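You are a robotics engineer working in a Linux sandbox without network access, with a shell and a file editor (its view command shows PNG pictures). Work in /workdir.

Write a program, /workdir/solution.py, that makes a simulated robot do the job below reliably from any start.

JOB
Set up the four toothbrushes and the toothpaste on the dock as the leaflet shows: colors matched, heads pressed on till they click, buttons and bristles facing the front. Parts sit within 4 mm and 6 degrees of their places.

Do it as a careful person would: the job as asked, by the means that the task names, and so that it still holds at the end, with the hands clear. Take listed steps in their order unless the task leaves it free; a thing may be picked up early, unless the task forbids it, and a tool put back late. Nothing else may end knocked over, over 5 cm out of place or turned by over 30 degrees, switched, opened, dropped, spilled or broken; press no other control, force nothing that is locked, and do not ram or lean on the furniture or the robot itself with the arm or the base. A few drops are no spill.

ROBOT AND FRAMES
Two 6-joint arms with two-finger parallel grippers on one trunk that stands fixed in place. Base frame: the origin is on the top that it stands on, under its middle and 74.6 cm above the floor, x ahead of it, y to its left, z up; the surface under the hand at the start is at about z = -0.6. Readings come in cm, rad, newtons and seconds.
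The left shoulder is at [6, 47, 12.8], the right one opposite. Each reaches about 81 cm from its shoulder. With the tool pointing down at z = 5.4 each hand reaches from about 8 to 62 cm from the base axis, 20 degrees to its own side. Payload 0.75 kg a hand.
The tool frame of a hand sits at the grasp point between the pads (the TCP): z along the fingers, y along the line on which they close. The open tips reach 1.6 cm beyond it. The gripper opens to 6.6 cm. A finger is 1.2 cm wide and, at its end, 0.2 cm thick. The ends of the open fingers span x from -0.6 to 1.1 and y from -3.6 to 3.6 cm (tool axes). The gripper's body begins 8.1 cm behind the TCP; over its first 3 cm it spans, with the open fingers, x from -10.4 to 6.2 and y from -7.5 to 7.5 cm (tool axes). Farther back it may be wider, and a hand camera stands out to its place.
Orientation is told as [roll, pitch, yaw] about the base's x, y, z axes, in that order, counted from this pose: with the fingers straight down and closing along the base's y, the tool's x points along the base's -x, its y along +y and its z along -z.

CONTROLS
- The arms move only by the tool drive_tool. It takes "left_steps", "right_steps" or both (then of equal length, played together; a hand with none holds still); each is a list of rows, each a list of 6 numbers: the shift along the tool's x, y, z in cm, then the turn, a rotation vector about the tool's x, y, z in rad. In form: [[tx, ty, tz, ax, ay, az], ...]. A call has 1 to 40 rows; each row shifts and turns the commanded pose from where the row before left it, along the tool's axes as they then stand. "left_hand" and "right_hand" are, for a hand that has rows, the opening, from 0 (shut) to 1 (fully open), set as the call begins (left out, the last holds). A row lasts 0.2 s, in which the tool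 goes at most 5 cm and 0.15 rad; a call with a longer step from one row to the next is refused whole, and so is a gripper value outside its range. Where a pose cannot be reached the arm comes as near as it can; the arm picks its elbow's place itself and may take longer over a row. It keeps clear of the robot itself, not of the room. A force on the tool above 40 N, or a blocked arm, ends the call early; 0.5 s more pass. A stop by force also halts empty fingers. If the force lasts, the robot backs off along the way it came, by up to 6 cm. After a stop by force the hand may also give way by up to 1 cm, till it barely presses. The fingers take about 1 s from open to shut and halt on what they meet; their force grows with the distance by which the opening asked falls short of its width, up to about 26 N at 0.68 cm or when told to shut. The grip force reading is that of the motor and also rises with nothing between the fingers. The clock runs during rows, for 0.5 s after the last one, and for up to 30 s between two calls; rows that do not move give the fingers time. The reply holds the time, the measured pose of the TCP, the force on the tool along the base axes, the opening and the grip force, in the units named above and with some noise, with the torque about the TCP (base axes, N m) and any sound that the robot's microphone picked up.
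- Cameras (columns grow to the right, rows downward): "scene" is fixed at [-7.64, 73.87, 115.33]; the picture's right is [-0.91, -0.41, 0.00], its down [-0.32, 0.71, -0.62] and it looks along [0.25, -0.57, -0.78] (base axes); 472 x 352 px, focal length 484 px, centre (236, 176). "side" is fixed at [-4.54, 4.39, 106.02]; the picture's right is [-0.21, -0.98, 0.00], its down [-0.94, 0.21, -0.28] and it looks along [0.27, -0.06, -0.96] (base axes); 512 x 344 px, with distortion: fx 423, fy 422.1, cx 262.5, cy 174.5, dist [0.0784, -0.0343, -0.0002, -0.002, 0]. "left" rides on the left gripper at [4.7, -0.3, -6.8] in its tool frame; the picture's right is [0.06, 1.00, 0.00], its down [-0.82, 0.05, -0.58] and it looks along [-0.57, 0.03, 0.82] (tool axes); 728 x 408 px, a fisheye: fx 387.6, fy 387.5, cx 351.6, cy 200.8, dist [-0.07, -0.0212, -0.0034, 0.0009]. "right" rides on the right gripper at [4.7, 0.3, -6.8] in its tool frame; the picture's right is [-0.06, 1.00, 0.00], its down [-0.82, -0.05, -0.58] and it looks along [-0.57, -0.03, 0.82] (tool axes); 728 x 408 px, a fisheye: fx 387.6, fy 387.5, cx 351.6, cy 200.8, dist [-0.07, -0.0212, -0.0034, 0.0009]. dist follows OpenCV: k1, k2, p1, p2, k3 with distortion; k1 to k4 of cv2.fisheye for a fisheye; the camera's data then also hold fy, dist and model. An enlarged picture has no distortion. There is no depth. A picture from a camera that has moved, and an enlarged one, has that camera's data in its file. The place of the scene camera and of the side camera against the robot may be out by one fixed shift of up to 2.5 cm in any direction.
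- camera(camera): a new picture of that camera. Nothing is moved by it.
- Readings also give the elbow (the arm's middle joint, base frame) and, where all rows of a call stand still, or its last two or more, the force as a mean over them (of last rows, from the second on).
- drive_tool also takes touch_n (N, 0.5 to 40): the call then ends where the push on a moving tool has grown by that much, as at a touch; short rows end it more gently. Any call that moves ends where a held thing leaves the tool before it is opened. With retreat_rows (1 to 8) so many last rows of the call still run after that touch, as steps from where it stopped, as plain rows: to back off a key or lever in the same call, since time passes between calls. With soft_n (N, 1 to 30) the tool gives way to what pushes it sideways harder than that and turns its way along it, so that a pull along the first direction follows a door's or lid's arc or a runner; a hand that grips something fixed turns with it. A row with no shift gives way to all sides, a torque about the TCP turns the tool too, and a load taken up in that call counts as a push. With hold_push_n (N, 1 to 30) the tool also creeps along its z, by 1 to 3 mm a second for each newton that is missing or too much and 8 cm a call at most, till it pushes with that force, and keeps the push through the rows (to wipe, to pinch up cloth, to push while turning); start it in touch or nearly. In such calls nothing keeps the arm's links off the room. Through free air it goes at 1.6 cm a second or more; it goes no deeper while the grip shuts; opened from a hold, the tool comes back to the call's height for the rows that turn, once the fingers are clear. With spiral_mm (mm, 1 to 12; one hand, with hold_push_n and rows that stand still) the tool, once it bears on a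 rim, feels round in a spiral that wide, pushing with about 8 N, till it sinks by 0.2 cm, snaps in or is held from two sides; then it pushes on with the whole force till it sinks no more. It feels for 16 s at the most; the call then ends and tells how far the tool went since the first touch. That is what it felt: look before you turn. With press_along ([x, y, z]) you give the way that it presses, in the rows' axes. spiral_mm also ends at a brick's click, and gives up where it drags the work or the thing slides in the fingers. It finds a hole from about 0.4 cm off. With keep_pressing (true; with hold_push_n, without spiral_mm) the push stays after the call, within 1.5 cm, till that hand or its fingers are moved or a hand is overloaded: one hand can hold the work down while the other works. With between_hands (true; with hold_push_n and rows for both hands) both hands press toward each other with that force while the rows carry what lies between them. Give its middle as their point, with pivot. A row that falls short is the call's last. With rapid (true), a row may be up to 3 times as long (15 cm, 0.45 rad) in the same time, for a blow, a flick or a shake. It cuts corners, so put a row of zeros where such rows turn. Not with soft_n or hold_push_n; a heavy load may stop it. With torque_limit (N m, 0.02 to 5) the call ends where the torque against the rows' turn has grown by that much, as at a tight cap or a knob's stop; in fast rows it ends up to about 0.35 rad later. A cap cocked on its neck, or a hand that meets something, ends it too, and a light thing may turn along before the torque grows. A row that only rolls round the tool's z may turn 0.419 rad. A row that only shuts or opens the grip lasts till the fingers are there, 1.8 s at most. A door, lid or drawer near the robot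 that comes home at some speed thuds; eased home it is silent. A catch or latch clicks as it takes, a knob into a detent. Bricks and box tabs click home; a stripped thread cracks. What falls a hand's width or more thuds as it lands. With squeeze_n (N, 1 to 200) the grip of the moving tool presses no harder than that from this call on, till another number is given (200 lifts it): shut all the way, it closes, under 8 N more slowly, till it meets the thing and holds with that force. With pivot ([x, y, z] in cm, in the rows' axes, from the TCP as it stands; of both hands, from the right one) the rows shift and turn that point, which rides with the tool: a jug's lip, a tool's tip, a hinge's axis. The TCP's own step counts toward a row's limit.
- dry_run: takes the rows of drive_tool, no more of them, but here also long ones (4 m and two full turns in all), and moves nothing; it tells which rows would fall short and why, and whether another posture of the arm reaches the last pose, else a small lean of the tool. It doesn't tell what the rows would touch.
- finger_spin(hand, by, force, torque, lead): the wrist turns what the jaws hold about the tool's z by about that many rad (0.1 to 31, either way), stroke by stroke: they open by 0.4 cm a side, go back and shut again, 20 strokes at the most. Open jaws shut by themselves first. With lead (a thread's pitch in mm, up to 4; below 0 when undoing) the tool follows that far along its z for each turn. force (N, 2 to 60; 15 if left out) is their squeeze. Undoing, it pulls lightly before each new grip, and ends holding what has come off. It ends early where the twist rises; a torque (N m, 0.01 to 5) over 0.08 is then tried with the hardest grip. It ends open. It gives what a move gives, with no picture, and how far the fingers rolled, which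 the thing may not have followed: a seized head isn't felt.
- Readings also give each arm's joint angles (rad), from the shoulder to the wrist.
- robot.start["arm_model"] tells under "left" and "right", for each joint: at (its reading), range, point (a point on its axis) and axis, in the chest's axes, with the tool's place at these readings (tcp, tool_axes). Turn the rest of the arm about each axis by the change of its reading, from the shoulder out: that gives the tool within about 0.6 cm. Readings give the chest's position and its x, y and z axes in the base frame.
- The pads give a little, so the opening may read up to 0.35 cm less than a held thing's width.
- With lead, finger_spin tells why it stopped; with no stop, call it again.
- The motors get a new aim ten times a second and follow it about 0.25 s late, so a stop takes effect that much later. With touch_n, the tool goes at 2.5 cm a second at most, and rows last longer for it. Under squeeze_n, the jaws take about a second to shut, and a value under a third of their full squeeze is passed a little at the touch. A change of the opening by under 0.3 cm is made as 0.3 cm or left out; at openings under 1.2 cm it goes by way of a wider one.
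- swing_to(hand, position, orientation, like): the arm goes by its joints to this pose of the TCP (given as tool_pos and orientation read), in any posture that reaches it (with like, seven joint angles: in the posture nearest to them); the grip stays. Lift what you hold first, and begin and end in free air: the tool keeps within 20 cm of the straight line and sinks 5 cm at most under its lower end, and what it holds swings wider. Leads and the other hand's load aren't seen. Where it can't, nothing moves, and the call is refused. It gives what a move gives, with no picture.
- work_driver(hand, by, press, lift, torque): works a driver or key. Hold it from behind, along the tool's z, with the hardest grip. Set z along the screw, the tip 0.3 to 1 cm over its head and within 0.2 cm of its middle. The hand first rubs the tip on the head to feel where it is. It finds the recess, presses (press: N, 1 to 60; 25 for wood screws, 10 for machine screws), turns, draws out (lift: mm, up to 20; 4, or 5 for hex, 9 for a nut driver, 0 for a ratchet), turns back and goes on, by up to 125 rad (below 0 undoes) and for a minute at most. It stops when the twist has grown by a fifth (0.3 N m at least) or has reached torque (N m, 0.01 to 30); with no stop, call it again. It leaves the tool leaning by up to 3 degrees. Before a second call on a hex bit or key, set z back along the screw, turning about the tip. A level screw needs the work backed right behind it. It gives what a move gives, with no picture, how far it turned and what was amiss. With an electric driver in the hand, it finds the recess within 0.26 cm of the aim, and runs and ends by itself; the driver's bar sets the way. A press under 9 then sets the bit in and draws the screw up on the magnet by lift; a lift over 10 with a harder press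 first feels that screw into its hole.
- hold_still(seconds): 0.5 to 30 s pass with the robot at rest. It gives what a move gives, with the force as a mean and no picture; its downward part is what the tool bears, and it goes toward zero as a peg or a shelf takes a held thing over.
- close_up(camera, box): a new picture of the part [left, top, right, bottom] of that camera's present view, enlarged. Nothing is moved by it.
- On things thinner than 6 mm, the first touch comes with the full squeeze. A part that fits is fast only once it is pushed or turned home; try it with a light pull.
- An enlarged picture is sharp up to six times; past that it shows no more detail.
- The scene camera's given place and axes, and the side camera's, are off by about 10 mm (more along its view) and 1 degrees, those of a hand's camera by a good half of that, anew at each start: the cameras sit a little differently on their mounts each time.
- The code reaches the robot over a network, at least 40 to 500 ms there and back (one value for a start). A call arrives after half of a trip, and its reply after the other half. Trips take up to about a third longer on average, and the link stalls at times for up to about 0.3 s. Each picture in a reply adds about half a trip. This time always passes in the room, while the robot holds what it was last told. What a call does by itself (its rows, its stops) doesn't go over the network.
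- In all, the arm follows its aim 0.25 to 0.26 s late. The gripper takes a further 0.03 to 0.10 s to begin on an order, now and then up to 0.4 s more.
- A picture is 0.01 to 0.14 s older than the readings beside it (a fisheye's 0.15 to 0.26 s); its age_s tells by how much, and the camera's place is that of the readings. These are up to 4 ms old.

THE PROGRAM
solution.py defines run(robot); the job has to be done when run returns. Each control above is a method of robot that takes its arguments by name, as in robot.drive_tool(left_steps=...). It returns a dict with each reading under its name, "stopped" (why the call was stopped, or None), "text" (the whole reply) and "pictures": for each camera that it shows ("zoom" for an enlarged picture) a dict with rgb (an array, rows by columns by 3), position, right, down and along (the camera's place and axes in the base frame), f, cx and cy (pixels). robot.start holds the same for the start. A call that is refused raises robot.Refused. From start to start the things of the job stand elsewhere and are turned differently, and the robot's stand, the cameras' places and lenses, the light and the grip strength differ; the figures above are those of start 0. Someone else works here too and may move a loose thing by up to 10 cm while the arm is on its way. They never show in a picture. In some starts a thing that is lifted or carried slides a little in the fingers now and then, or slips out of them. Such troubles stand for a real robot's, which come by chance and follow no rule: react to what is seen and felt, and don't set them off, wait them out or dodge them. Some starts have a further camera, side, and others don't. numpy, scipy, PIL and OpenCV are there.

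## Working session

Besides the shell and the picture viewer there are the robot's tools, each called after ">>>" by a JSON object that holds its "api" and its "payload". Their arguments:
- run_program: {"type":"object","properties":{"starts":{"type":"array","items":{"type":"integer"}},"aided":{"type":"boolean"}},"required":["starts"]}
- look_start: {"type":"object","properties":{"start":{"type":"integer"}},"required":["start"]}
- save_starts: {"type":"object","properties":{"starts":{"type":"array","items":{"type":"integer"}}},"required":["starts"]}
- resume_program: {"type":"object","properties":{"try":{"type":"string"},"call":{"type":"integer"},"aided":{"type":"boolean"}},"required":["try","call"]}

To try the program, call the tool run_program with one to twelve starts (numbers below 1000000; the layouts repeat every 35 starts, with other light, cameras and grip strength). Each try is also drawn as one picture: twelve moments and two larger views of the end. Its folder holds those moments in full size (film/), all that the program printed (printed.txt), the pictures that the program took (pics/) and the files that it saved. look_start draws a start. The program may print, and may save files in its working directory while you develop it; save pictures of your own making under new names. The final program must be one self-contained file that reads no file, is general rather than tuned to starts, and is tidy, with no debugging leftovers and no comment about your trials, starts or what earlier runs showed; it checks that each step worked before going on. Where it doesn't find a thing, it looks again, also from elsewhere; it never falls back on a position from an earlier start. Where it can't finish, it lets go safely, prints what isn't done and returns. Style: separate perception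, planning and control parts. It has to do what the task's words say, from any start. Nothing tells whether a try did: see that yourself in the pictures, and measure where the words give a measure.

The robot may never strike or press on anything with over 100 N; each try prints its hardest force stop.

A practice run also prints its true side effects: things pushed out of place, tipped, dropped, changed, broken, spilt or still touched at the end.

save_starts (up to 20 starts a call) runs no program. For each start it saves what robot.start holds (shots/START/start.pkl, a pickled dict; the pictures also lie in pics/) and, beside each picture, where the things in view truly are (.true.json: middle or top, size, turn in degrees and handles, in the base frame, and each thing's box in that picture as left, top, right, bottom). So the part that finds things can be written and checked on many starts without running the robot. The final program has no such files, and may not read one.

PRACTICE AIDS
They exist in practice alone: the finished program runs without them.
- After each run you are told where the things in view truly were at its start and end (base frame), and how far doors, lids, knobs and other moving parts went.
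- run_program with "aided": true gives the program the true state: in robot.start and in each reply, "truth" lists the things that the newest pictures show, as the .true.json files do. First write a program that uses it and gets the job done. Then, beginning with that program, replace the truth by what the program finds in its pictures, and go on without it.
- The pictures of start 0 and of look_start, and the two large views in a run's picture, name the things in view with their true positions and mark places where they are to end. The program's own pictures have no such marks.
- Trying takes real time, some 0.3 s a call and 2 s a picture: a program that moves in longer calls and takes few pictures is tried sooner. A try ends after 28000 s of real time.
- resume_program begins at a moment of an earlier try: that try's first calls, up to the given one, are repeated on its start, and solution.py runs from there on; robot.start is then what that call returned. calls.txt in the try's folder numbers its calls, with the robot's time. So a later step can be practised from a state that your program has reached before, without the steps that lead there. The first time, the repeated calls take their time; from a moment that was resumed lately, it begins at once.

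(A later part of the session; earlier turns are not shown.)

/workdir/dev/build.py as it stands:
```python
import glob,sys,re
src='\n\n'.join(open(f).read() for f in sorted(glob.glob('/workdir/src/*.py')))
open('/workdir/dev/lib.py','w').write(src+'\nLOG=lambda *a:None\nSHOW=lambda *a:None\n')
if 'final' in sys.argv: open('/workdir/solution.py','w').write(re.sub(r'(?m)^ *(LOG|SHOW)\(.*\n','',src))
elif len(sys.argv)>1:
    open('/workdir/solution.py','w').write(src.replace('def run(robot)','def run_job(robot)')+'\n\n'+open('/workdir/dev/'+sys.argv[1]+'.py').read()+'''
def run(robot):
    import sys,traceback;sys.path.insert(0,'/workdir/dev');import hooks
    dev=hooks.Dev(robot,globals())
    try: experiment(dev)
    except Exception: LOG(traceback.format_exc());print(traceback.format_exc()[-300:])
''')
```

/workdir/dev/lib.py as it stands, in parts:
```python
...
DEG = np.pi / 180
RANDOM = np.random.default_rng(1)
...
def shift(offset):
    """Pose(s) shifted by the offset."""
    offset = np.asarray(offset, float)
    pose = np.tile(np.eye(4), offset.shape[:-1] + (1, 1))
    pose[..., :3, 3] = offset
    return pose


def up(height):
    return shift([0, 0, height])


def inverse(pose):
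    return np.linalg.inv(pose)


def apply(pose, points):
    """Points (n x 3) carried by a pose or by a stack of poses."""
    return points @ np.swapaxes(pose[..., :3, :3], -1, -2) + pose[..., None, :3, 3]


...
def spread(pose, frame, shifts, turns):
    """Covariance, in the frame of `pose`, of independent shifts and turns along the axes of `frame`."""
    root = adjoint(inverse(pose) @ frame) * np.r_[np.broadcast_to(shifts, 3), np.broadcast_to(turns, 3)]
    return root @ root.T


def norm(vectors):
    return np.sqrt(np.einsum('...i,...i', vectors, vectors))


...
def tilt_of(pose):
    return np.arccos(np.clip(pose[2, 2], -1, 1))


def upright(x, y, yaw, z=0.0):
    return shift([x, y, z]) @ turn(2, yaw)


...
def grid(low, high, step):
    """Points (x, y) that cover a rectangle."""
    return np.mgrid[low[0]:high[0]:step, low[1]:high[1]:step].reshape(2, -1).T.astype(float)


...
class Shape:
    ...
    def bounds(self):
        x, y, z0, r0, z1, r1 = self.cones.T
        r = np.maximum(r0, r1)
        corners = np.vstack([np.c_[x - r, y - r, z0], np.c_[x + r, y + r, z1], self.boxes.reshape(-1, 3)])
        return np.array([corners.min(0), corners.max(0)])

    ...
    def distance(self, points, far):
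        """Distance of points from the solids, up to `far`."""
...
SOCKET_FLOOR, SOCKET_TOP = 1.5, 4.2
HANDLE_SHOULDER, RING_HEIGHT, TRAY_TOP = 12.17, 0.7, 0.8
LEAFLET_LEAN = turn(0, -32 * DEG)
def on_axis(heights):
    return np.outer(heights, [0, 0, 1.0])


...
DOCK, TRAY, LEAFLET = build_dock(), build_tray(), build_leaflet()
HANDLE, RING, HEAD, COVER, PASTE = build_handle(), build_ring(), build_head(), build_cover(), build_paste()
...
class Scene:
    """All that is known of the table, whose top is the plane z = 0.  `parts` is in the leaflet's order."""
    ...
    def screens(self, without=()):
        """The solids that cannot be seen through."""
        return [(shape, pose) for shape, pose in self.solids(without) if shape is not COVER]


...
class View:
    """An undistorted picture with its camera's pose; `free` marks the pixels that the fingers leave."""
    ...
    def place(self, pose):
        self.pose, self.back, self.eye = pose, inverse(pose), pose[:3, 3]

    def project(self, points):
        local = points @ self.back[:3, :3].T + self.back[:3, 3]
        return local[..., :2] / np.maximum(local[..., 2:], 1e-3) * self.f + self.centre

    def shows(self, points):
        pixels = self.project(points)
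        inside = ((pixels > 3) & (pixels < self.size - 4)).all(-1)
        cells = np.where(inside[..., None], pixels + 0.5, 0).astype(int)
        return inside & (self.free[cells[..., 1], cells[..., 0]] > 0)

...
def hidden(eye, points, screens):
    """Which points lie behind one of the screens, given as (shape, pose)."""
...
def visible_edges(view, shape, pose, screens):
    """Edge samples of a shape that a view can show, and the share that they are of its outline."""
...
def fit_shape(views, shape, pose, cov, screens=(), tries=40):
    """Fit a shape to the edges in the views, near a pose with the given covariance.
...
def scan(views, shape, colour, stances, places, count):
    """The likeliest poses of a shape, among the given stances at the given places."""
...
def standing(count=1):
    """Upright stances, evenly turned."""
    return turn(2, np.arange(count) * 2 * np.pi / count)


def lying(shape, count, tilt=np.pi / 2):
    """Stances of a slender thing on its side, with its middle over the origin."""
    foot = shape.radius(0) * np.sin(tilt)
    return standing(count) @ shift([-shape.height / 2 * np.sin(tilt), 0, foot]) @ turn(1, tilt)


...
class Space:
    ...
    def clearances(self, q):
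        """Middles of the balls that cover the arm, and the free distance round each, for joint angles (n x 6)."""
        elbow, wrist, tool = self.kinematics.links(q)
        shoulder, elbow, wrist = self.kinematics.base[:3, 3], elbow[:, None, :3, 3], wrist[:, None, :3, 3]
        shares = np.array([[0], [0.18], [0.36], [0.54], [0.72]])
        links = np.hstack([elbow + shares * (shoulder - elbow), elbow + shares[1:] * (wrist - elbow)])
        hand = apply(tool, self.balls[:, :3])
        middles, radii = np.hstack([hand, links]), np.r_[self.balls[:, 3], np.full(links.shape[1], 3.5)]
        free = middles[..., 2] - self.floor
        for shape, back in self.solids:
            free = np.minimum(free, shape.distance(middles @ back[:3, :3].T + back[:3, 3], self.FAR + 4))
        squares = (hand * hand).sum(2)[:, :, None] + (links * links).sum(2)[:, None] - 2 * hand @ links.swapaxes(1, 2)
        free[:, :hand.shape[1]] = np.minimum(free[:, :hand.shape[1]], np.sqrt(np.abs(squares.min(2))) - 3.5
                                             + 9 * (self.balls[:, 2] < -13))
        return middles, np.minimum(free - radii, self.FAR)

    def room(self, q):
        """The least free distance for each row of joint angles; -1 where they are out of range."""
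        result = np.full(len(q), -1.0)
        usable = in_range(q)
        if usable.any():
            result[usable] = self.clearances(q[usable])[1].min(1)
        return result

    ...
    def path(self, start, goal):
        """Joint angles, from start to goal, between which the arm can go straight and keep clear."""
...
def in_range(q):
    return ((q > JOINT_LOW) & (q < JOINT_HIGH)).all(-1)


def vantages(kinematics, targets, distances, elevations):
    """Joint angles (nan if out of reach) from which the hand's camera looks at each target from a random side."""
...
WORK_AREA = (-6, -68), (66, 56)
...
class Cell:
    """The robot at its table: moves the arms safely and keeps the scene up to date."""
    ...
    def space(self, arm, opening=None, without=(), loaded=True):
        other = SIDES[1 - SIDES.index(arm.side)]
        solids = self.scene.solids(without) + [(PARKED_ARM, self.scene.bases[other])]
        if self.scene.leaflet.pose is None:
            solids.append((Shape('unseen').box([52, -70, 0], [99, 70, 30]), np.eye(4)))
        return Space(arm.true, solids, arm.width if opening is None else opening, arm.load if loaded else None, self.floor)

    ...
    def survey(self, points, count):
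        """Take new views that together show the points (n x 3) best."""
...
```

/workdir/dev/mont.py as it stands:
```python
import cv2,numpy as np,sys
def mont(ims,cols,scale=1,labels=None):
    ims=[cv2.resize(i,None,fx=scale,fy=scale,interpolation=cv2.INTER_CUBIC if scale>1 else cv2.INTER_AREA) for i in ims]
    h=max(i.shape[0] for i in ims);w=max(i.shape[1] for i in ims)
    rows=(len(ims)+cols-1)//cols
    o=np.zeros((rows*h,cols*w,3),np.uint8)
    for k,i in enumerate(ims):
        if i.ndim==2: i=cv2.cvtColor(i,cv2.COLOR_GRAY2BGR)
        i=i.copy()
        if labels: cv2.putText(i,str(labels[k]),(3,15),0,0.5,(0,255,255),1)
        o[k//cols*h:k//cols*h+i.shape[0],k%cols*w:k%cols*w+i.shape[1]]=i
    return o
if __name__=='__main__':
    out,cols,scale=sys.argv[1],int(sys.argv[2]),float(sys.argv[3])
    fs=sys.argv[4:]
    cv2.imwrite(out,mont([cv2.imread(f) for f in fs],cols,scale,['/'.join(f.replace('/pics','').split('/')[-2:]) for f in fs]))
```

```bash
cd /workdir && python3 - <<'EOF'
s=open('src/50_paths.py').read()
s=s.replace('''        shares = np.array([[0], [0.18], [0.36], [0.54], [0.72]])
        links = np.hstack([elbow + shares * (shoulder - elbow), elbow + shares[1:] * (wrist - elbow)])''','''        shares = np.array([[0], [0.18], [0.36], [0.54], [0.72]])
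        links = np.hstack([elbow + shares[:-1] * (shoulder - elbow), elbow + shares[1:] * (wrist - elbow)])''')
s=s.replace("free = middles[..., 2] - self.floor","free = np.hstack([hand[..., 2] - self.floor, links[..., 2]])")
open('src/50_paths.py','w').write(s)
EOF
python3 dev/build.py e_survey; cat > dev/mock.py <<'EOF'
import sys; sys.path.insert(0,'/workdir/dev')
import lib,pickle,time
from lib import *
np.set_printoptions(precision=2,suppress=True,linewidth=180)
class R:
    def __init__(s,no): s.start=pickle.load(open(f'/workdir/shots/{no}/start.pkl','rb'))
if __name__=='__main__':
    c=Cell(R(0))
    for arm in c.arms.values():
      for d in ((36,42),(26,38)):
        t=time.time();q=vantages(arm.true,np.array([31,4,0])+RANDOM.normal(0,1,(900,3)),d,(40,88));r=c.space(arm).room(q);print(in_range(q).sum(),(r>2).sum(),time.time()-t)
        q=q[r>2]
        for i in range(4): t=time.time();p=c.space(arm).path(q[i],q[i+1]);print('  ',len(p),time.time()-t,q[i])
EOF
python3 dev/mock.py
```

```text
344 238 0.00940084457397461
   2 0.004607439041137695 [-0.93  0.45  0.81 -0.42  1.9  -1.35]
   2 0.003387451171875 [-1.14  0.37  0.96 -0.22  1.8  -1.42]
   2 0.0032262802124023438 [-1.23  0.18  1.2  -0.18  1.67 -1.22]
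   2 0.004232168197631836 [-0.89  0.46  0.74 -0.43  1.72 -2.14]
539 129 0.012514829635620117
   3 0.0063059329986572266 [-1.21  0.34  1.    0.21  1.98  0.21]
   3 0.005828142166137695 [-1.1   0.23  1.35  0.32  1.27  2.2 ]
   2 0.003618001937866211 [-1.03  0.61  0.7   0.3   1.91  1.4 ]
   2 0.003390789031982422 [-0.78  0.23  1.2  -0.13  1.87  0.58]
186 106 0.004814624786376953
   2 0.003602743148803711 [ 0.85  0.36  1.04  0.    1.66 -1.2 ]
   2 0.004003763198852539 [ 1.03  0.44  0.75 -0.14  1.5  -2.4 ]
   2 0.0037796497344970703 [ 1.41  0.24  1.24 -0.32  1.7   0.  ]
   2 0.003381013870239258 [1.   0.59 0.55 0.43 1.85 1.52]
261 39 0.005780458450317383
   2 0.003916740417480469 [ 0.99  0.26  1.21 -0.07  1.57 -0.88]
   3 0.007190704345703125 [ 1.24  0.61  0.62 -0.42  1.62 -2.25]
   3 0.006249427795410156 [1.17 0.54 0.82 0.18 1.51 1.9 ]
   2 0.0034227371215820312 [ 1.13  0.37  1.   -0.17  1.82 -0.51]
```

>>> {"api": "run_program", "payload": {"starts": [0], "aided": true}}

```text
start 0: the program ran to its end; ended at 172 s after 71 calls; force stops 0; side effects: none; picture: runs/010_start0/film.png
truly, at the start (base frame, cm): charging dock middle [31.5, 2.5, 1.5], turned -102.0 degrees; toothbrush handle middle [16.7, 20.8, 6.9], turned -98.0 degrees; marker ring middle [29.2, -30.6, 1.2], turned -90.0 degrees; head cover middle [43.3, -22.2, 3.6], turned 163.0 degrees; toothbrush handle middle [25.1, 27.3, 6.9], turned -61.0 degrees; marker ring middle [29.1, -19.6, 1.2], turned -90.0 degrees; head cover middle [30.1, -45.7, 3.6], turned -96.0 degrees; toothbrush handle middle [38.7, 41.4, 6.9], turned -101.0 degrees; marker ring middle [29.2, -36.1, 1.2], turned -90.0 degrees; head cover middle [7.4, -30.9, 3.6], turned -145.0 degrees; toothbrush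 handle middle [25.4, 33.6, 6.9], turned -94.0 degrees; marker ring middle [29.2, -25.1, 1.2], turned -90.0 degrees; head cover middle [17.6, -5.9, 3.6], turned 34.0 degrees; toothpaste dispenser middle [36.5, 28.1, 6.5], turned -177.0 degrees; brush head middle [21.8, -24.8, 0.7], turned -77.0 degrees; brush head middle [23.7, -36.2, 4.0], turned -90.0 degrees
truly, at the end (base frame, cm): charging dock middle [31.5, 2.5, 1.5], turned -102.0 degrees; toothbrush handle middle [16.7, 20.8, 6.9], turned -98.0 degrees; marker ring middle [29.2, -30.6, 1.2], turned -90.0 degrees; head cover middle [43.3, -22.2, 3.6], turned 163.0 degrees; toothbrush handle middle [25.1, 27.3, 6.9], turned -61.0 degrees; marker ring middle [29.1, -19.6, 1.2], turned -90.0 degrees; head cover middle [30.1, -45.7, 3.6], turned -96.0 degrees; toothbrush handle middle [38.7, 41.4, 6.9], turned -101.0 degrees; marker ring middle [29.2, -36.1, 1.2], turned -90.0 degrees; head cover middle [7.4, -30.9, 3.6], turned -145.0 degrees; toothbrush handle middle [25.4, 33.6, 6.9], turned -94.0 degrees; marker ring middle [29.2, -25.1, 1.2], turned -90.0 degrees; head cover middle [17.6, -5.9, 3.6], turned 34.0 degrees; toothpaste dispenser middle [36.5, 28.1, 6.5], turned -177.0 degrees; brush head middle [21.8, -24.8, 0.7], turned -77.0 degrees; brush head middle [23.7, -36.2, 4.0], turned -90.0 degrees
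```

```bash
cd /workdir && d=$(ls -d runs/* | tail -1); echo $d; cat $d/log.txt | cut -c1-220
```

```text
runs/010_start0
   9   17.8     1 cal left 150 0.876 0.9
  11   26.7     1 cal left 150 0.9 0.997
  13   31.7     1 cal left 148 0.847 0.991
  15   35.1     1 cal left 135 0.885 0.859
  17   41.7     2 cal left 150 0.886 0.694
  19   44.9     2 cal left 150 0.788 0.948
  21   47.2     2 cal left 146 0.811 1.0
  23   51.7     2 cal left 141 0.907 1.0
  25   57.1     2 cal left 150 0.882 1.0
  27   59.7     2 cal left 150 0.875 0.975
  30   68.9     3 cal right 91 0.788 1.0
  32   74.8     3 cal right 97 0.868 0.847
  34   80.4     3 cal right 70 0.853 1.0
  36   84.0     3 cal right 107 0.864 1.0
  38   89.8     3 cal right 93 0.875 0.933
  40   92.8     4 cal right 90 0.838 1.0
  42   97.0     4 cal right 88 0.906 0.911
  44  103.6     4 cal right 102 0.879 1.0
  46  106.6     4 cal right 101 0.798 1.0
  48  109.6     5 cal right 90 0.859 1.0
  48  109.6     5 state [-0.001  0.003  0.    -0.025  0.004  0.008  0.073  0.041  0.008 -0.002 -0.004 -0.     0.02   0.185 -0.598  0.003 -0.001 -0.001  0.005  0.005  0.004 -0.046  0.024 -0.022 -0.073 -0.041  0.234 -0.001
 -0.     0.002 -0.23  -0.504  0.365 -0.002 -0.    -0.001 31.036  2.082 -1.781] [0.01  0.003 0.002 0.001 0.001 0.008 0.549 0.428 0.083 0.002 0.002 0.009 0.05  0.035 0.051 0.001 0.005 0.006 0.01  0.003 0.002 0.001 0.001 0.
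 0.001 0.005 0.006 0.432 0.465 0.008]
  71  171.5     6 surveyed
```

>>> {"api": "run_program", "payload": {"starts": [5,6,7,8,13,19,28], "aided": true}}

```text
start 5: the program ran to its end; ended at 168 s after 71 calls; force stops 0; side effects: none; picture: runs/011_start5/film.png
truly, at the start (base frame, cm): charging dock middle [29.6, 5.6, 1.8], turned 13.0 degrees; toothbrush handle middle [24.4, 33.6, 7.2], turned -76.0 degrees; marker ring middle [28.6, -33.5, 1.5], turned -99.0 degrees; head cover middle [39.6, -43.7, 1.0], turned -122.0 degrees; toothbrush handle middle [23.0, 21.2, 7.2], turned -66.0 degrees; marker ring middle [30.3, -22.7, 1.5], turned -99.0 degrees; head cover middle [15.9, -29.8, 3.9], turned -129.0 degrees; toothbrush handle middle [50.6, 27.8, 7.2], turned -129.0 degrees; marker ring middle [27.7, -38.9, 1.5], turned -99.0 degrees; head cover middle [36.7, -13.0, 3.9], turned -125.0 degrees; toothbrush handle middle [47.0, 19.0, 7.2], turned -120.0 degrees; marker ring middle [29.5, -28.1, 1.5], turned -99.0 degrees; head cover middle [47.5, -31.9, 3.9], turned -95.0 degrees; toothpaste dispenser middle [30.3, 22.8, 6.8], turned -7.0 degrees; brush head middle [24.1, -23.0, 1.3], turned 152.0 degrees; brush head middle [22.4, -42.5, 0.9], turned -110.0 degrees
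truly, at the end (base frame, cm): charging dock middle [29.6, 5.6, 1.8], turned 13.0 degrees; toothbrush handle middle [24.4, 33.6, 7.2], turned -76.0 degrees; marker ring middle [28.6, -33.5, 1.5], turned -99.0 degrees; head cover middle [39.6, -43.7, 1.0], turned -122.0 degrees; toothbrush handle middle [23.0, 21.2, 7.2], turned -66.0 degrees; marker ring middle [30.3, -22.7, 1.5], turned -99.0 degrees; head cover middle [15.9, -29.8, 3.9], turned -129.0 degrees; toothbrush handle middle [50.6, 27.8, 7.2], turned -129.0 degrees; marker ring middle [27.7, -38.9, 1.5], turned -99.0 degrees; head cover middle [36.7, -13.0, 3.9], turned -125.0 degrees; toothbrush handle middle [47.0, 19.0, 7.2], turned -120.0 degrees; marker ring middle [29.5, -28.1, 1.5], turned -99.0 degrees; head cover middle [47.5, -31.9, 3.9], turned -95.0 degrees; toothpaste dispenser middle [30.3, 22.8, 6.8], turned -7.0 degrees; brush head middle [24.1, -23.0, 1.3], turned 152.0 degrees; brush head middle [22.4, -42.5, 0.9], turned -110.0 degrees

start 6: the program ran to its end; ended at 144 s after 71 calls; force stops 0; side effects: none; picture: runs/011_start6/film.png
truly, at the start (base frame, cm): charging dock middle [30.3, -9.9, 1.9], turned -67.0 degrees; toothbrush handle middle [10.6, 9.4, 7.3], turned -70.0 degrees; marker ring middle [37.6, -43.0, 1.6], turned -80.0 degrees; head cover middle [6.8, -29.7, 4.0], turned -158.0 degrees; toothbrush handle middle [15.8, 3.2, 7.3], turned -69.0 degrees; marker ring middle [35.8, -32.1, 1.6], turned -80.0 degrees; head cover middle [52.6, -23.2, 4.0], turned -170.0 degrees; toothbrush handle middle [15.5, 13.4, 7.3], turned -96.0 degrees; marker ring middle [38.6, -48.4, 1.6], turned -80.0 degrees; head cover middle [24.1, -55.9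, 4.0], turned 75.0 degrees; toothbrush handle middle [24.7, 19.3, 7.3], turned -118.0 degrees; marker ring middle [36.7, -37.5, 1.6], turned -80.0 degrees; head cover middle [54.4, -45.0, 4.0], turned -174.0 degrees; toothpaste dispenser middle [44.3, -3.3, 6.9], turned -55.0 degrees; brush head middle [32.9, -37.7, 1.4], turned 170.0 degrees; brush head middle [40.7, -59.6, 0.6], turned -1.0 degrees
truly, at the end (base frame, cm): charging dock middle [30.3, -9.9, 1.9], turned -67.0 degrees; toothbrush handle middle [10.6, 9.4, 7.3], turned -70.0 degrees; marker ring middle [37.6, -43.0, 1.6], turned -80.0 degrees; head cover middle [6.8, -29.7, 4.0], turned -158.0 degrees; toothbrush handle middle [15.8, 3.2, 7.3], turned -69.0 degrees; marker ring middle [35.8, -32.1, 1.6], turned -80.0 degrees; head cover middle [52.6, -23.2, 4.0], turned -170.0 degrees; toothbrush handle middle [15.5, 13.4, 7.3], turned -96.0 degrees; marker ring middle [38.6, -48.4, 1.6], turned -80.0 degrees; head cover middle [24.1, -55.9, 4.0], turned 75.0 degrees; toothbrush handle middle [24.7, 19.3, 7.3], turned -118.0 degrees; marker ring middle [36.7, -37.5, 1.6], turned -80.0 degrees; head cover middle [54.4, -45.0, 4.0], turned -174.0 degrees; toothpaste dispenser middle [44.3, -3.3, 6.9], turned -55.0 degrees; brush head middle [32.9, -37.7, 1.4], turned 170.0 degrees; brush head middle [40.7, -59.6, 0.6], turned -1.0 degrees

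start 7: the program ran to its end; ended at 152 s after 71 calls; force stops 0; side effects: none; picture: runs/011_start7/film.png
truly, at the start (base frame, cm): charging dock middle [39.3, 0.7, 2.0], turned -108.0 degrees; toothbrush handle middle [33.6, 21.1, 7.4], turned -120.0 degrees; marker ring middle [38.8, -33.9, 1.6], turned -91.0 degrees; head cover middle [17.6, -8.1, 4.1], turned -17.0 degrees; toothbrush handle middle [21.0, 23.6, 7.4], turned -100.0 degrees; marker ring middle [39.0, -22.9, 1.6], turned -91.0 degrees; head cover middle [59.3, -25.4, 4.1], turned 167.0 degrees; toothbrush handle middle [28.8, 33.8, 7.4], turned -110.0 degrees; marker ring middle [38.7, -39.4, 1.6], turned -91.0 degrees; head cover middle [32.2, -38.1, 4.9], turned 138.0 degrees; toothbrush handle middle [24.8, 14.9, 7.4], turned -77.0 degrees; marker ring middle [38.9, -28.4, 1.6], turned -91.0 degrees; head cover middle [24.9, -14.0, 4.1], turned 145.0 degrees; toothpaste dispenser middle [26.0, -1.2, 7.0], turned -88.0 degrees; brush head middle [34.0, -30.0, 1.4], turned -154.0 degrees; brush head middle [20.0, -43.3, 0.6], turned 140.0 degrees
truly, at the end (base frame, cm): charging dock middle [39.3, 0.7, 2.0], turned -108.0 degrees; toothbrush handle middle [33.6, 21.1, 7.4], turned -120.0 degrees; marker ring middle [38.8, -33.9, 1.6], turned -91.0 degrees; head cover middle [17.6, -8.1, 4.1], turned -17.0 degrees; toothbrush handle middle [21.0, 23.6, 7.4], turned -100.0 degrees; marker ring middle [39.0, -22.9, 1.6], turned -91.0 degrees; head cover middle [59.3, -25.4, 4.1], turned 167.0 degrees; toothbrush handle middle [28.8, 33.8, 7.4], turned -110.0 degrees; marker ring middle [38.7, -39.4, 1.6], turned -91.0 degrees; head cover middle [32.2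, -38.1, 4.9], turned 138.0 degrees; toothbrush handle middle [24.8, 14.9, 7.4], turned -77.0 degrees; marker ring middle [38.9, -28.4, 1.6], turned -91.0 degrees; head cover middle [24.9, -14.0, 4.1], turned 145.0 degrees; toothpaste dispenser middle [26.0, -1.2, 7.0], turned -88.0 degrees; brush head middle [34.0, -30.0, 1.4], turned -154.0 degrees; brush head middle [20.0, -43.3, 0.6], turned 140.0 degrees

start 8: the program ran to its end; ended at 160 s after 71 calls; force stops 0; side effects: none; picture: runs/011_start8/film.png
truly, at the start (base frame, cm): charging dock middle [18.9, 11.2, 1.8], turned 109.0 degrees; toothbrush handle middle [0.2, 30.0, 7.2], turned -100.0 degrees; marker ring middle [34.3, -22.3, 1.4], turned -80.0 degrees; head cover middle [10.1, -0.1, 3.9], turned 1.0 degrees; toothbrush handle middle [2.4, 19.4, 7.2], turned -40.0 degrees; marker ring middle [32.5, -11.4, 1.4], turned -80.0 degrees; head cover middle [40.4, -24.5, 4.7], turned -173.0 degrees; toothbrush handle middle [14.8, 32.5, 7.2], turned -66.0 degrees; marker ring middle [35.2, -27.7, 1.4], turned -80.0 degrees; head cover middle [21.1, -25.8, 3.9], turned -158.0 degrees; toothbrush handle middle [6.7, 32.2, 7.2], turned -67.0 degrees; marker ring middle [33.4, -16.9, 1.4], turned -80.0 degrees; head cover middle [33.1, 1.4, 3.9], turned -145.0 degrees; toothpaste dispenser middle [4.8, 13.8, 6.8], turned -86.0 degrees; brush head middle [28.0, -17.8, 4.3], turned -80.0 degrees; brush head middle [21.2, -31.8, 0.4], turned 46.0 degrees
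truly, at the end (base frame, cm): charging dock middle [18.9, 11.2, 1.8], turned 109.0 degrees; toothbrush handle middle [0.2, 30.0, 7.2], turned -100.0 degrees; marker ring middle [34.3, -22.3, 1.4], turned -80.0 degrees; head cover middle [10.1, -0.1, 3.9], turned 1.0 degrees; toothbrush handle middle [2.4, 19.4, 7.2], turned -40.0 degrees; marker ring middle [32.5, -11.4, 1.4], turned -80.0 degrees; head cover middle [40.4, -24.5, 4.7], turned -173.0 degrees; toothbrush handle middle [14.8, 32.5, 7.2], turned -66.0 degrees; marker ring middle [35.2, -27.7, 1.4], turned -80.0 degrees; head cover middle [21.1, -25.8, 3.9], turned -158.0 degrees; toothbrush handle middle [6.7, 32.2, 7.2], turned -67.0 degrees; marker ring middle [33.4, -16.9, 1.4], turned -80.0 degrees; head cover middle [33.1, 1.4, 3.9], turned -145.0 degrees; toothpaste dispenser middle [4.8, 13.8, 6.8], turned -86.0 degrees; brush head middle [28.0, -17.8, 4.3], turned -80.0 degrees; brush head middle [21.2, -31.8, 0.4], turned 46.0 degrees

start 13: the program ran to its end; ended at 200 s after 71 calls; force stops 0; side effects: none; picture: runs/011_start13/film.png
truly, at the start (base frame, cm): charging dock middle [20.8, 4.1, 2.0], turned -42.0 degrees; toothbrush handle middle [13.0, 27.7, 7.4], turned -115.0 degrees; marker ring middle [43.9, -28.7, 1.7], turned -84.0 degrees; head cover middle [3.8, -27.9, 4.1], turned 123.0 degrees; toothbrush handle middle [18.8, 26.6, 7.4], turned -65.0 degrees; marker ring middle [42.7, -17.8, 1.7], turned -84.0 degrees; head cover middle [10.9, -19.7, 4.1], turned -162.0 degrees; toothbrush handle middle [32.4, 39.7, 7.4], turned -50.0 degrees; marker ring middle [44.4, -34.2, 1.7], turned -84.0 degrees; head cover middle [21.5, -41.3,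 4.1], turned 32.0 degrees; toothbrush handle middle [26.0, 24.2, 7.4], turned -92.0 degrees; marker ring middle [43.3, -23.2, 1.7], turned -84.0 degrees; head cover middle [6.2, -15.9, 4.1], turned 119.0 degrees; toothpaste dispenser middle [4.1, 34.0, 7.0], turned -89.0 degrees; brush head middle [37.8, -23.8, 4.5], turned -84.0 degrees; brush head middle [38.7, -38.2, 0.7], turned -114.0 degrees
truly, at the end (base frame, cm): charging dock middle [20.8, 4.1, 2.0], turned -42.0 degrees; toothbrush handle middle [13.0, 27.7, 7.4], turned -115.0 degrees; marker ring middle [43.9, -28.7, 1.7], turned -84.0 degrees; head cover middle [3.8, -27.9, 4.1], turned 123.0 degrees; toothbrush handle middle [18.8, 26.6, 7.4], turned -65.0 degrees; marker ring middle [42.7, -17.8, 1.7], turned -84.0 degrees; head cover middle [10.9, -19.7, 4.1], turned -162.0 degrees; toothbrush handle middle [32.4, 39.7, 7.4], turned -50.0 degrees; marker ring middle [44.4, -34.2, 1.7], turned -84.0 degrees; head cover middle [21.5, -41.3, 4.1], turned 32.0 degrees; toothbrush handle middle [26.0, 24.2, 7.4], turned -92.0 degrees; marker ring middle [43.3, -23.2, 1.7], turned -84.0 degrees; head cover middle [6.2, -15.9, 4.1], turned 119.0 degrees; toothpaste dispenser middle [4.1, 34.0, 7.0], turned -89.0 degrees; brush head middle [37.8, -23.8, 4.5], turned -84.0 degrees; brush head middle [38.7, -38.2, 0.7], turned -114.0 degrees

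start 19: the program ran to its end; ended at 160 s after 71 calls; force stops 0; side effects: none; picture: runs/011_start19/film.png
truly, at the start (base frame, cm): charging dock middle [38.7, -3.8, 1.5], turned -90.0 degrees; toothbrush handle middle [28.7, 27.6, 6.9], turned -91.0 degrees; marker ring middle [35.3, -37.3, 1.1], turned -91.0 degrees; head cover middle [28.3, -51.7, 3.6], turned -155.0 degrees; toothbrush handle middle [22.3, 11.9, 6.9], turned -127.0 degrees; marker ring middle [35.5, -26.3, 1.1], turned -91.0 degrees; head cover middle [16.6, -35.2, 3.6], turned -45.0 degrees; toothbrush handle middle [29.9, 33.9, 6.9], turned -52.0 degrees; marker ring middle [35.2, -42.8, 1.1], turned -91.0 degrees; head cover middle [17.2, -10.4, 3.6], turned 162.0 degrees; toothbrush handle middle [31.9, 19.6, 6.9], turned -61.0 degrees; marker ring middle [35.4, -31.8, 1.1], turned -91.0 degrees; head cover middle [43.7, -50.4, 3.6], turned 77.0 degrees; toothpaste dispenser middle [52.1, 27.9, 6.5], turned 137.0 degrees; brush head middle [28.7, -30.3, 0.9], turned 179.0 degrees; brush head middle [29.7, -42.7, 4.0], turned -91.0 degrees
truly, at the end (base frame, cm): charging dock middle [38.7, -3.8, 1.5], turned -90.0 degrees; toothbrush handle middle [28.7, 27.6, 6.9], turned -91.0 degrees; marker ring middle [35.3, -37.3, 1.1], turned -91.0 degrees; head cover middle [28.3, -51.7, 3.6], turned -155.0 degrees; toothbrush handle middle [22.3, 11.9, 6.9], turned -127.0 degrees; marker ring middle [35.5, -26.3, 1.1], turned -91.0 degrees; head cover middle [16.6, -35.2, 3.6], turned -45.0 degrees; toothbrush handle middle [29.9, 33.9, 6.9], turned -52.0 degrees; marker ring middle [35.2, -42.8, 1.1], turned -91.0 degrees; head cover middle [17.2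, -10.4, 3.6], turned 162.0 degrees; toothbrush handle middle [31.9, 19.6, 6.9], turned -61.0 degrees; marker ring middle [35.4, -31.8, 1.1], turned -91.0 degrees; head cover middle [43.7, -50.4, 3.6], turned 77.0 degrees; toothpaste dispenser middle [52.1, 27.9, 6.5], turned 137.0 degrees; brush head middle [28.7, -30.3, 0.9], turned 179.0 degrees; brush head middle [29.7, -42.7, 4.0], turned -91.0 degrees

start 28: the program ran to its end; ended at 174 s after 71 calls; force stops 0; side effects: none; picture: runs/011_start28/film.png
truly, at the start (base frame, cm): charging dock middle [34.5, 1.4, 1.7], turned -101.0 degrees; toothbrush handle middle [24.2, 26.7, 7.1], turned -129.0 degrees; marker ring middle [26.3, -30.5, 1.3], turned -101.0 degrees; head cover middle [27.9, 12.8, 3.8], turned -14.0 degrees; toothbrush handle middle [32.7, 23.0, 7.1], turned -113.0 degrees; marker ring middle [28.3, -19.7, 1.3], turned -101.0 degrees; head cover middle [40.4, -13.8, 3.8], turned -11.0 degrees; toothbrush handle middle [53.9, 33.4, 7.1], turned -123.0 degrees; marker ring middle [25.2, -35.9, 1.3], turned -101.0 degrees; head cover middle [12.3, -9.5, 3.8], turned -156.0 degrees; toothbrush handle middle [45.5, 14.9, 7.1], turned -78.0 degrees; marker ring middle [27.3, -25.1, 1.3], turned -101.0 degrees; head cover middle [40.3, -23.4, 3.8], turned -117.0 degrees; toothpaste dispenser middle [17.3, 20.6, 6.7], turned -163.0 degrees; brush head middle [21.1, -25.2, 1.1], turned -175.0 degrees; brush head middle [19.8, -34.9, 4.2], turned -101.0 degrees
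truly, at the end (base frame, cm): charging dock middle [34.5, 1.4, 1.7], turned -101.0 degrees; toothbrush handle middle [24.2, 26.7, 7.1], turned -129.0 degrees; marker ring middle [26.3, -30.5, 1.3], turned -101.0 degrees; head cover middle [27.9, 12.8, 3.8], turned -14.0 degrees; toothbrush handle middle [32.7, 23.0, 7.1], turned -113.0 degrees; marker ring middle [28.3, -19.7, 1.3], turned -101.0 degrees; head cover middle [40.4, -13.8, 3.8], turned -11.0 degrees; toothbrush handle middle [53.9, 33.4, 7.1], turned -123.0 degrees; marker ring middle [25.2, -35.9, 1.3], turned -101.0 degrees; head cover middle [12.3, -9.5, 3.8], turned -156.0 degrees; toothbrush handle middle [45.5, 14.9, 7.1], turned -78.0 degrees; marker ring middle [27.3, -25.1, 1.3], turned -101.0 degrees; head cover middle [40.3, -23.4, 3.8], turned -117.0 degrees; toothpaste dispenser middle [17.3, 20.6, 6.7], turned -163.0 degrees; brush head middle [21.1, -25.2, 1.1], turned -175.0 degrees; brush head middle [19.8, -34.9, 4.2], turned -101.0 degrees
```

```bash
cd /workdir; for d in runs/011*; do echo $d $(grep ' cal ' $d/log.txt | awk '{printf "%.2f ", $7}') $(tail -1 $d/log.txt); done
```

```text
runs/011_start13 0.81 0.84 0.82 0.85 0.80 0.82 0.85 0.88 0.82 0.80 0.85 0.91 0.89 0.87 0.83 0.87 0.81 0.90 0.89 0.87 71 199.3 6 surveyed
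runs/011_start19 0.90 0.90 0.88 0.87 0.88 0.89 0.90 0.90 0.88 0.89 0.86 0.86 0.87 0.86 0.90 0.90 0.88 0.90 0.85 0.86 71 159.5 5 surveyed
runs/011_start28 0.79 0.65 0.64 0.62 0.66 0.69 0.61 0.69 0.66 0.66 0.80 0.77 0.87 0.86 0.85 0.86 0.89 0.87 0.83 0.87 71 173.0 6 surveyed
runs/011_start5 0.83 0.83 0.80 0.81 0.85 0.77 0.78 0.84 0.83 0.88 0.89 0.81 0.84 0.88 0.83 0.83 0.86 0.86 0.82 0.82 71 167.7 5 surveyed
runs/011_start6 0.85 0.74 0.85 0.88 0.83 0.86 0.78 0.80 0.81 0.86 0.79 0.83 0.85 0.85 0.78 0.84 0.84 0.85 0.79 0.81 71 144.0 5 surveyed
runs/011_start7 0.83 0.88 0.84 0.85 0.84 0.90 0.88 0.87 0.85 0.83 0.89 0.87 0.85 0.90 0.83 0.89 0.83 0.89 0.88 0.87 71 152.1 6 surveyed
runs/011_start8 0.73 0.83 0.79 0.78 0.82 0.84 0.80 0.81 0.87 0.91 0.85 0.81 0.75 0.78 0.78 0.76 0.81 0.72 0.81 0.81 71 159.8 6 surveyed
```

```bash
cd /workdir && python3 - <<'EOF'
s=open('src/15_models.py').read()
s+='''
    def ground(self, points):
        """The points (x, y) with the height of what a thing would rest on there."""
        points = np.pad(points[:, :2], ((0, 0), (0, 1)))
        for thing, top in ((self.tray, TRAY_TOP), (self.dock, SOCKET_FLOOR)):
            if thing.pose is not None:
                points[(np.abs(apply(inverse(thing.pose), points)) < thing.shape.bounds[1])[:, :2].all(1), 2] = top
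        return points
'''
open('src/15_models.py','w').write(s)
EOF
cat > src/37_detect.py <<'EOF'
def best_views(views, points, screens, count):
    """The views that show the points largest."""
    def merit(view):
        seen = view.shows(points)
        if seen.any():
            seen &= ~hidden(view.eye, points, screens)
        return seen.mean() ** 2 * view.f / norm(points.mean(0) - view.eye)

    merits = np.array([merit(view) for view in views])
    return [views[index] for index in np.argsort(-merits)[:count] if merits[index] > 0.4 * merits.max()]


def stances_of(shape):
    """The ways a thing may rest: lists of stances, each with how far it may be shifted and turned from them."""
    if shape is TRAY:
        return [(standing(72), [0.6, 0.6, 0.1], [0.003, 0.003, 0.04])]
    if shape is LEAFLET:
        return [(standing(120)[70:110] @ LEAFLET_LEAN, [0.8, 0.8, 0.1], [0.02, 0.02, 0.03])]
    if shape is RING:
        return [(np.array([up(0), up(0.6)]), 0.25, [0.05, 0.05, 0.001])]
    erect = (standing(), [0.25, 0.25, 0.2], [0.01, 0.01, 0.001])
    if shape is HEAD:
        flat = lying(HEAD, 36, 94 * DEG)
        return [erect, (np.vstack([flat, up(0.6) @ flat]), 0.35, 0.12)]
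    return [erect, (lying(shape, 36), [0.4, 0.4, 0.3], 0.07)]


def sightings_of(views, shape, colour, places, screens, count):
    """Fits of a shape at the likeliest places, for one way of resting after the other, best first."""
    for stances, shifts, turns in stances_of(shape):
        fits = []
        for pose in scan(views, shape, colour, stances, places, count):
            points = apply(pose, on_axis(np.linspace(0, shape.height, 5)) if shape.slender else shape.probes[:, 0])
            middle = shift(points.mean(0))
            chosen = best_views(views, points, screens, 4)
            either_way = shape is TRAY or (shape.slender and tilt_of(pose) > 1)
            for start in middle @ standing(2 if either_way else 1) @ inverse(middle) @ pose:
                fits.append(fit_shape(chosen, shape, start, spread(start, middle, shifts, turns), screens, tries=16))
        yield sorted(fits, key=lambda fit: -fit.score)
EOF
python3 dev/build.py; cat > dev/sv.py <<'EOF'
import sys; sys.path.insert(0,'/workdir/dev')
import lib,pickle,time,glob
from lib import *
from mont import mont
np.set_printoptions(precision=2,suppress=True,linewidth=180)
def unpack(d):
    v=View.__new__(View);v.rgb=cv2.imdecode(d['rgb'],-1);v.free=cv2.imdecode(d['free'],-1);v.f=d['f'];v.centre=d['centre'];v.size=np.array(v.rgb.shape[1::-1]);v.place(d['pose']);return v
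def load(run):
    D=pickle.load(open(run+'/survey.pkl','rb'));V=[unpack(d) for d in D['views']]
    sc=Scene({'left':[6,47],'right':[6,-47]});sc.dock.pose=D['dock'];T=D['truth']
    if T:
        t=T[0];W=D['dock']@inverse(upright(*t['centre'][:2],t['yaw']*DEG,t['centre'][2]-2.1))
        for t in T: t['c']=apply(W,np.array([t['centre']]))[0]
    return V,sc,T
def draw(v,shape,pose,im=None,col=(0,255,0),screens=()):
    im=v.rgb[...,::-1].copy() if im is None else im
    s,_=visible_edges(v,shape,pose,screens)
    for u in v.project(apply(pose,s[:,:3])): cv2.circle(im,tuple(int(a) for a in np.round(u*8)),6,col,-1,cv2.LINE_AA,3)
    return im
def stack(ims):
    w=max(i.shape[1] for i in ims);return np.vstack([np.pad(i,((0,3),(0,w-i.shape[1]),(0,0))) for i in ims])
EOF
cat > dev/t.py <<'EOF'
from sv import *
for run in sorted(glob.glob('/workdir/runs/01[01]_*'))[int(sys.argv[1])::2]:
    V,sc,T=load(run);print(run[-12:])
    for group in [[sc.leaflet],[sc.tray],sc.steps[4]]+[[p] for p in sc.steps[0]+sc.steps[1]]+[sc.steps[2],sc.steps[3]]:
        th=group[0];t0=time.time();big=th.shape in(TRAY,LEAFLET)
        places=sc.ground(grid(*WORK_AREA,1 if big else .8 if th.shape in(HANDLE,PASTE) else .4))
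        if sc.leaflet.pose is not None: places=places[LEAFLET.distance(apply(inverse(sc.leaflet.pose),places),1)>.5]
        o=''
        for fits in sightings_of(V[-10:]+V[:20:5],th.shape,th.colour,places,sc.screens(),2 if len(group)==1 else 6):
            for f in fits[:2 if len(group)==1 else 6]:
                c=(f.pose@up(th.shape.height/2))[:3,3];e=min([norm(t['c']-c) for t in T if th.shape.name in t['name'] and not (th.shape is HEAD and 'cover' in t['name'])]+[9])
                o+=' %.2f/%.1f'%(f.score,e)
            o+=' |'
            if len(group)==1: th.pose=fits[0].pose;break
        print('  %s%s %.0fs'%(th.shape.name[:4],o,time.time()-t0),end='\n' if len(group)>1 or th.colour in('orange','teal') else '')
EOF
cd dev; python3 t.py 0 > /tmp/a 2>&1 & python3 t.py 1 > /tmp/b 2>&1; wait; cat /tmp/a /tmp/b
```

```text
s/010_start0
  leaf 0.94/9.0 0.94/9.0 | 1s  tray 0.70/9.0 0.70/9.0 | 2s  toot 0.83/0.2 0.25/2.2 | 0s
  hand 0.72/0.3 0.20/3.0 | 0s  hand 0.76/0.3 0.34/1.5 | 0s  hand 0.73/0.3 0.59/9.0 | 0s  hand 0.81/0.2 0.26/1.3 | 0s
  ring 0.69/0.2 0.15/5.1 | 1s  ring 0.75/0.1 0.00/9.0 | 1s  ring 0.73/0.2 0.00/9.0 | 1s  ring 0.69/0.3 0.00/9.0 | 1s
  head 0.36/9.0 0.31/9.0 0.24/8.2 0.21/9.0 0.00/9.0 0.00/9.0 | 0.63/7.5 0.43/9.0 0.40/7.4 0.30/9.0 0.30/7.6 0.29/9.0 | 15s
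  cove 0.73/0.5 0.67/0.1 0.59/0.3 0.24/9.0 0.00/9.0 0.00/9.0 | 0.46/9.0 0.45/9.0 0.39/9.0 0.39/9.0 0.37/9.0 0.37/9.0 | 5s
/011_start19
  leaf 0.90/9.0 0.90/9.0 | 1s  tray 0.61/9.0 0.38/9.0 | 2s  toot 0.65/0.5 0.32/0.7 | 0s
  hand 0.56/0.3 0.24/2.4 | 0s  hand 0.84/0.3 0.28/1.1 | 0s  hand 0.50/0.4 0.48/9.0 | 0s  hand 0.71/0.3 0.29/2.0 | 0s
  ring 0.63/0.3 0.00/9.0 | 0s  ring 0.67/0.3 0.00/9.0 | 0s  ring 0.68/0.3 0.65/9.0 | 0s  ring 0.61/0.6 0.00/9.0 | 0s
  head 0.27/7.4 0.25/9.0 0.23/9.0 0.21/9.0 0.13/9.0 0.00/9.0 | 0.29/7.4 0.24/9.0 0.22/6.9 0.21/9.0 0.20/9.0 0.18/9.0 | 10s
  cove 0.68/0.2 0.60/0.2 0.58/0.3 0.27/9.0 0.27/9.0 0.24/9.0 | 0.49/9.0 0.49/9.0 0.43/9.0 0.39/9.0 0.38/9.0 0.34/9.0 | 6s
s/011_start5
  leaf 0.76/9.0 0.68/9.0 | 1s  tray 0.39/9.0 0.38/9.0 | 2s  toot 0.70/0.3 0.34/9.0 | 0s
  hand 0.67/0.4 0.15/3.9 | 0s  hand 0.62/0.4 0.21/1.9 | 0s  hand 0.76/0.2 0.31/1.8 | 0s  hand 0.82/0.2 0.19/2.1 | 0s
  ring 0.69/0.2 0.00/9.0 | 0s  ring 0.63/0.1 0.49/9.0 | 0s  ring 0.70/0.7 0.00/9.0 | 0s  ring 0.52/0.7 0.00/9.0 | 0s
  head 0.43/9.0 0.42/9.0 0.41/9.0 0.36/9.0 0.14/9.0 0.00/9.0 | 0.44/9.0 0.35/9.0 0.26/9.0 0.25/9.0 0.22/9.0 0.19/9.0 | 9s
  cove 0.65/9.0 0.49/0.2 0.44/0.1 0.43/9.0 0.41/0.1 0.34/9.0 | 0.52/9.0 0.48/9.0 0.47/0.5 0.46/0.8 0.44/9.0 0.44/9.0 | 6s
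s/011_start7
  leaf 0.85/9.0 0.85/9.0 | 2s  tray 0.51/9.0 0.40/9.0 | 2s  toot 0.66/0.1 0.27/9.0 | 0s
  hand 0.52/0.3 0.20/2.9 | 0s  hand 0.61/0.7 0.25/1.2 | 0s  hand 0.54/0.7 0.33/0.5 | 0s  hand 0.63/0.7 0.30/9.0 | 0s
  ring 0.86/9.0 0.63/0.4 | 0s  ring 0.64/0.2 0.41/9.0 | 0s  ring 0.56/0.4 0.00/9.0 | 0s  ring 0.60/0.3 0.29/7.6 | 0s
  head 0.36/7.0 0.30/5.4 0.29/6.4 0.27/4.6 0.25/4.3 0.00/9.0 | 0.61/5.5 0.59/4.4 0.56/5.1 0.44/5.2 0.41/5.7 0.36/7.2 | 9s
  cove 0.52/0.5 0.52/0.2 0.42/9.0 0.39/9.0 0.30/9.0 0.30/9.0 | 0.45/9.0 0.45/9.0 0.43/9.0 0.43/9.0 0.43/9.0 0.42/9.0 | 6s
/011_start13
  leaf 0.91/9.0 0.91/9.0 | 2s  tray 0.69/9.0 0.63/9.0 | 2s  toot 0.83/0.2 0.22/1.8 | 0s
  hand 0.70/0.2 0.44/0.7 | 0s  hand 0.76/0.2 0.28/1.4 | 0s  hand 0.73/0.1 0.24/1.9 | 0s  hand 0.83/0.2 0.29/1.9 | 0s
  ring 0.69/0.2 0.43/9.0 | 1s  ring 0.81/0.2 0.00/9.0 | 1s  ring 0.75/0.3 0.00/9.0 | 1s  ring 0.79/0.2 0.00/9.0 | 1s
  head 0.20/8.2 0.20/9.0 0.19/9.0 0.19/9.0 0.00/9.0 0.00/9.0 | 0.36/9.0 0.33/5.6 0.30/6.8 0.29/9.0 0.27/9.0 0.24/9.0 | 17s
  cove 0.70/0.3 0.68/0.2 0.57/0.4 0.36/1.4 0.30/9.0 0.26/3.2 | 0.37/9.0 0.34/9.0 0.00/9.0 0.00/9.0 0.00/9.0 0.00/9.0 | 5s
/011_start28
  leaf 0.70/9.0 0.70/9.0 | 1s  tray 0.59/9.0 0.31/9.0 | 2s  toot 0.19/1.3 0.12/0.8 | 0s
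  hand 0.31/0.6 0.28/0.9 | 0s  hand 0.55/6.1 0.36/1.2 | 0s  hand 0.65/6.2 0.30/5.6 | 0s  hand 0.73/6.2 0.27/0.5 | 0s
  ring 0.71/0.3 0.36/9.0 | 0s  ring 0.67/0.3 0.23/7.1 | 0s  ring 0.56/0.5 0.00/9.0 | 0s  ring 0.17/9.0 0.00/9.0 | 0s
  head 0.35/3.8 0.27/6.8 0.25/9.0 0.22/9.0 0.21/9.0 0.00/9.0 | 0.61/9.0 0.59/9.0 0.48/9.0 0.47/2.0 0.45/9.0 0.40/9.0 | 10s
  cove 0.61/0.3 0.53/0.1 0.45/9.0 0.44/5.9 0.41/9.0 0.25/9.0 | 0.48/9.0 0.47/9.0 0.47/9.0 0.46/9.0 0.44/9.0 0.40/9.0 | 6s
s/011_start6
  leaf 0.86/9.0 0.77/9.0 | 2s  tray 0.66/9.0 0.65/9.0 | 2s  toot 0.65/0.1 0.23/2.1 | 0s
  hand 0.71/0.3 0.22/2.1 | 0s  hand 0.73/0.3 0.21/1.7 | 0s  hand 0.76/0.1 0.06/9.0 | 0s  hand 0.75/0.1 0.16/1.9 | 0s
  ring 0.72/0.2 0.00/9.0 | 0s  ring 0.77/0.1 0.00/9.0 | 0s  ring 0.55/0.2 0.00/9.0 | 0s  ring 0.72/0.0 0.00/9.0 | 0s
  head 0.33/8.2 0.30/7.6 0.24/9.0 0.14/9.0 0.09/9.0 0.00/9.0 | 0.43/9.0 0.42/9.0 0.32/6.0 0.30/8.1 0.28/4.9 0.27/4.7 | 8s
  cove 0.64/0.4 0.52/0.2 0.50/0.2 0.21/4.4 0.00/9.0 0.00/9.0 | 0.52/9.0 0.44/9.0 0.38/9.0 0.36/9.0 0.35/9.0 0.30/9.0 | 5s
s/011_start8
  leaf 0.79/9.0 0.61/9.0 | 2s  tray 0.62/9.0 0.61/9.0 | 2s  toot 0.86/0.3 0.35/9.0 | 0s
  hand 0.75/0.4 0.28/1.2 | 0s  hand 0.67/0.2 0.61/0.5 | 0s  hand 0.59/0.5 0.32/1.7 | 0s  hand 0.68/0.3 0.41/1.6 | 0s
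  ring 0.63/0.5 0.00/9.0 | 0s  ring 0.70/0.4 0.00/9.0 | 0s  ring 0.59/0.7 0.00/9.0 | 0s  ring 0.62/0.5 0.00/9.0 | 0s
  head 0.33/9.0 0.31/9.0 0.31/7.9 0.21/9.0 0.13/9.0 0.00/9.0 | 0.31/9.0 0.29/9.0 0.27/9.0 0.27/9.0 0.20/9.0 0.18/8.4 | 9s
  cove 0.48/0.1 0.41/9.0 0.37/9.0 0.30/9.0 0.23/9.0 0.00/9.0 | 0.41/9.0 0.36/9.0 0.28/9.0 0.25/9.0 0.22/9.0 0.20/9.0 | 5s
```

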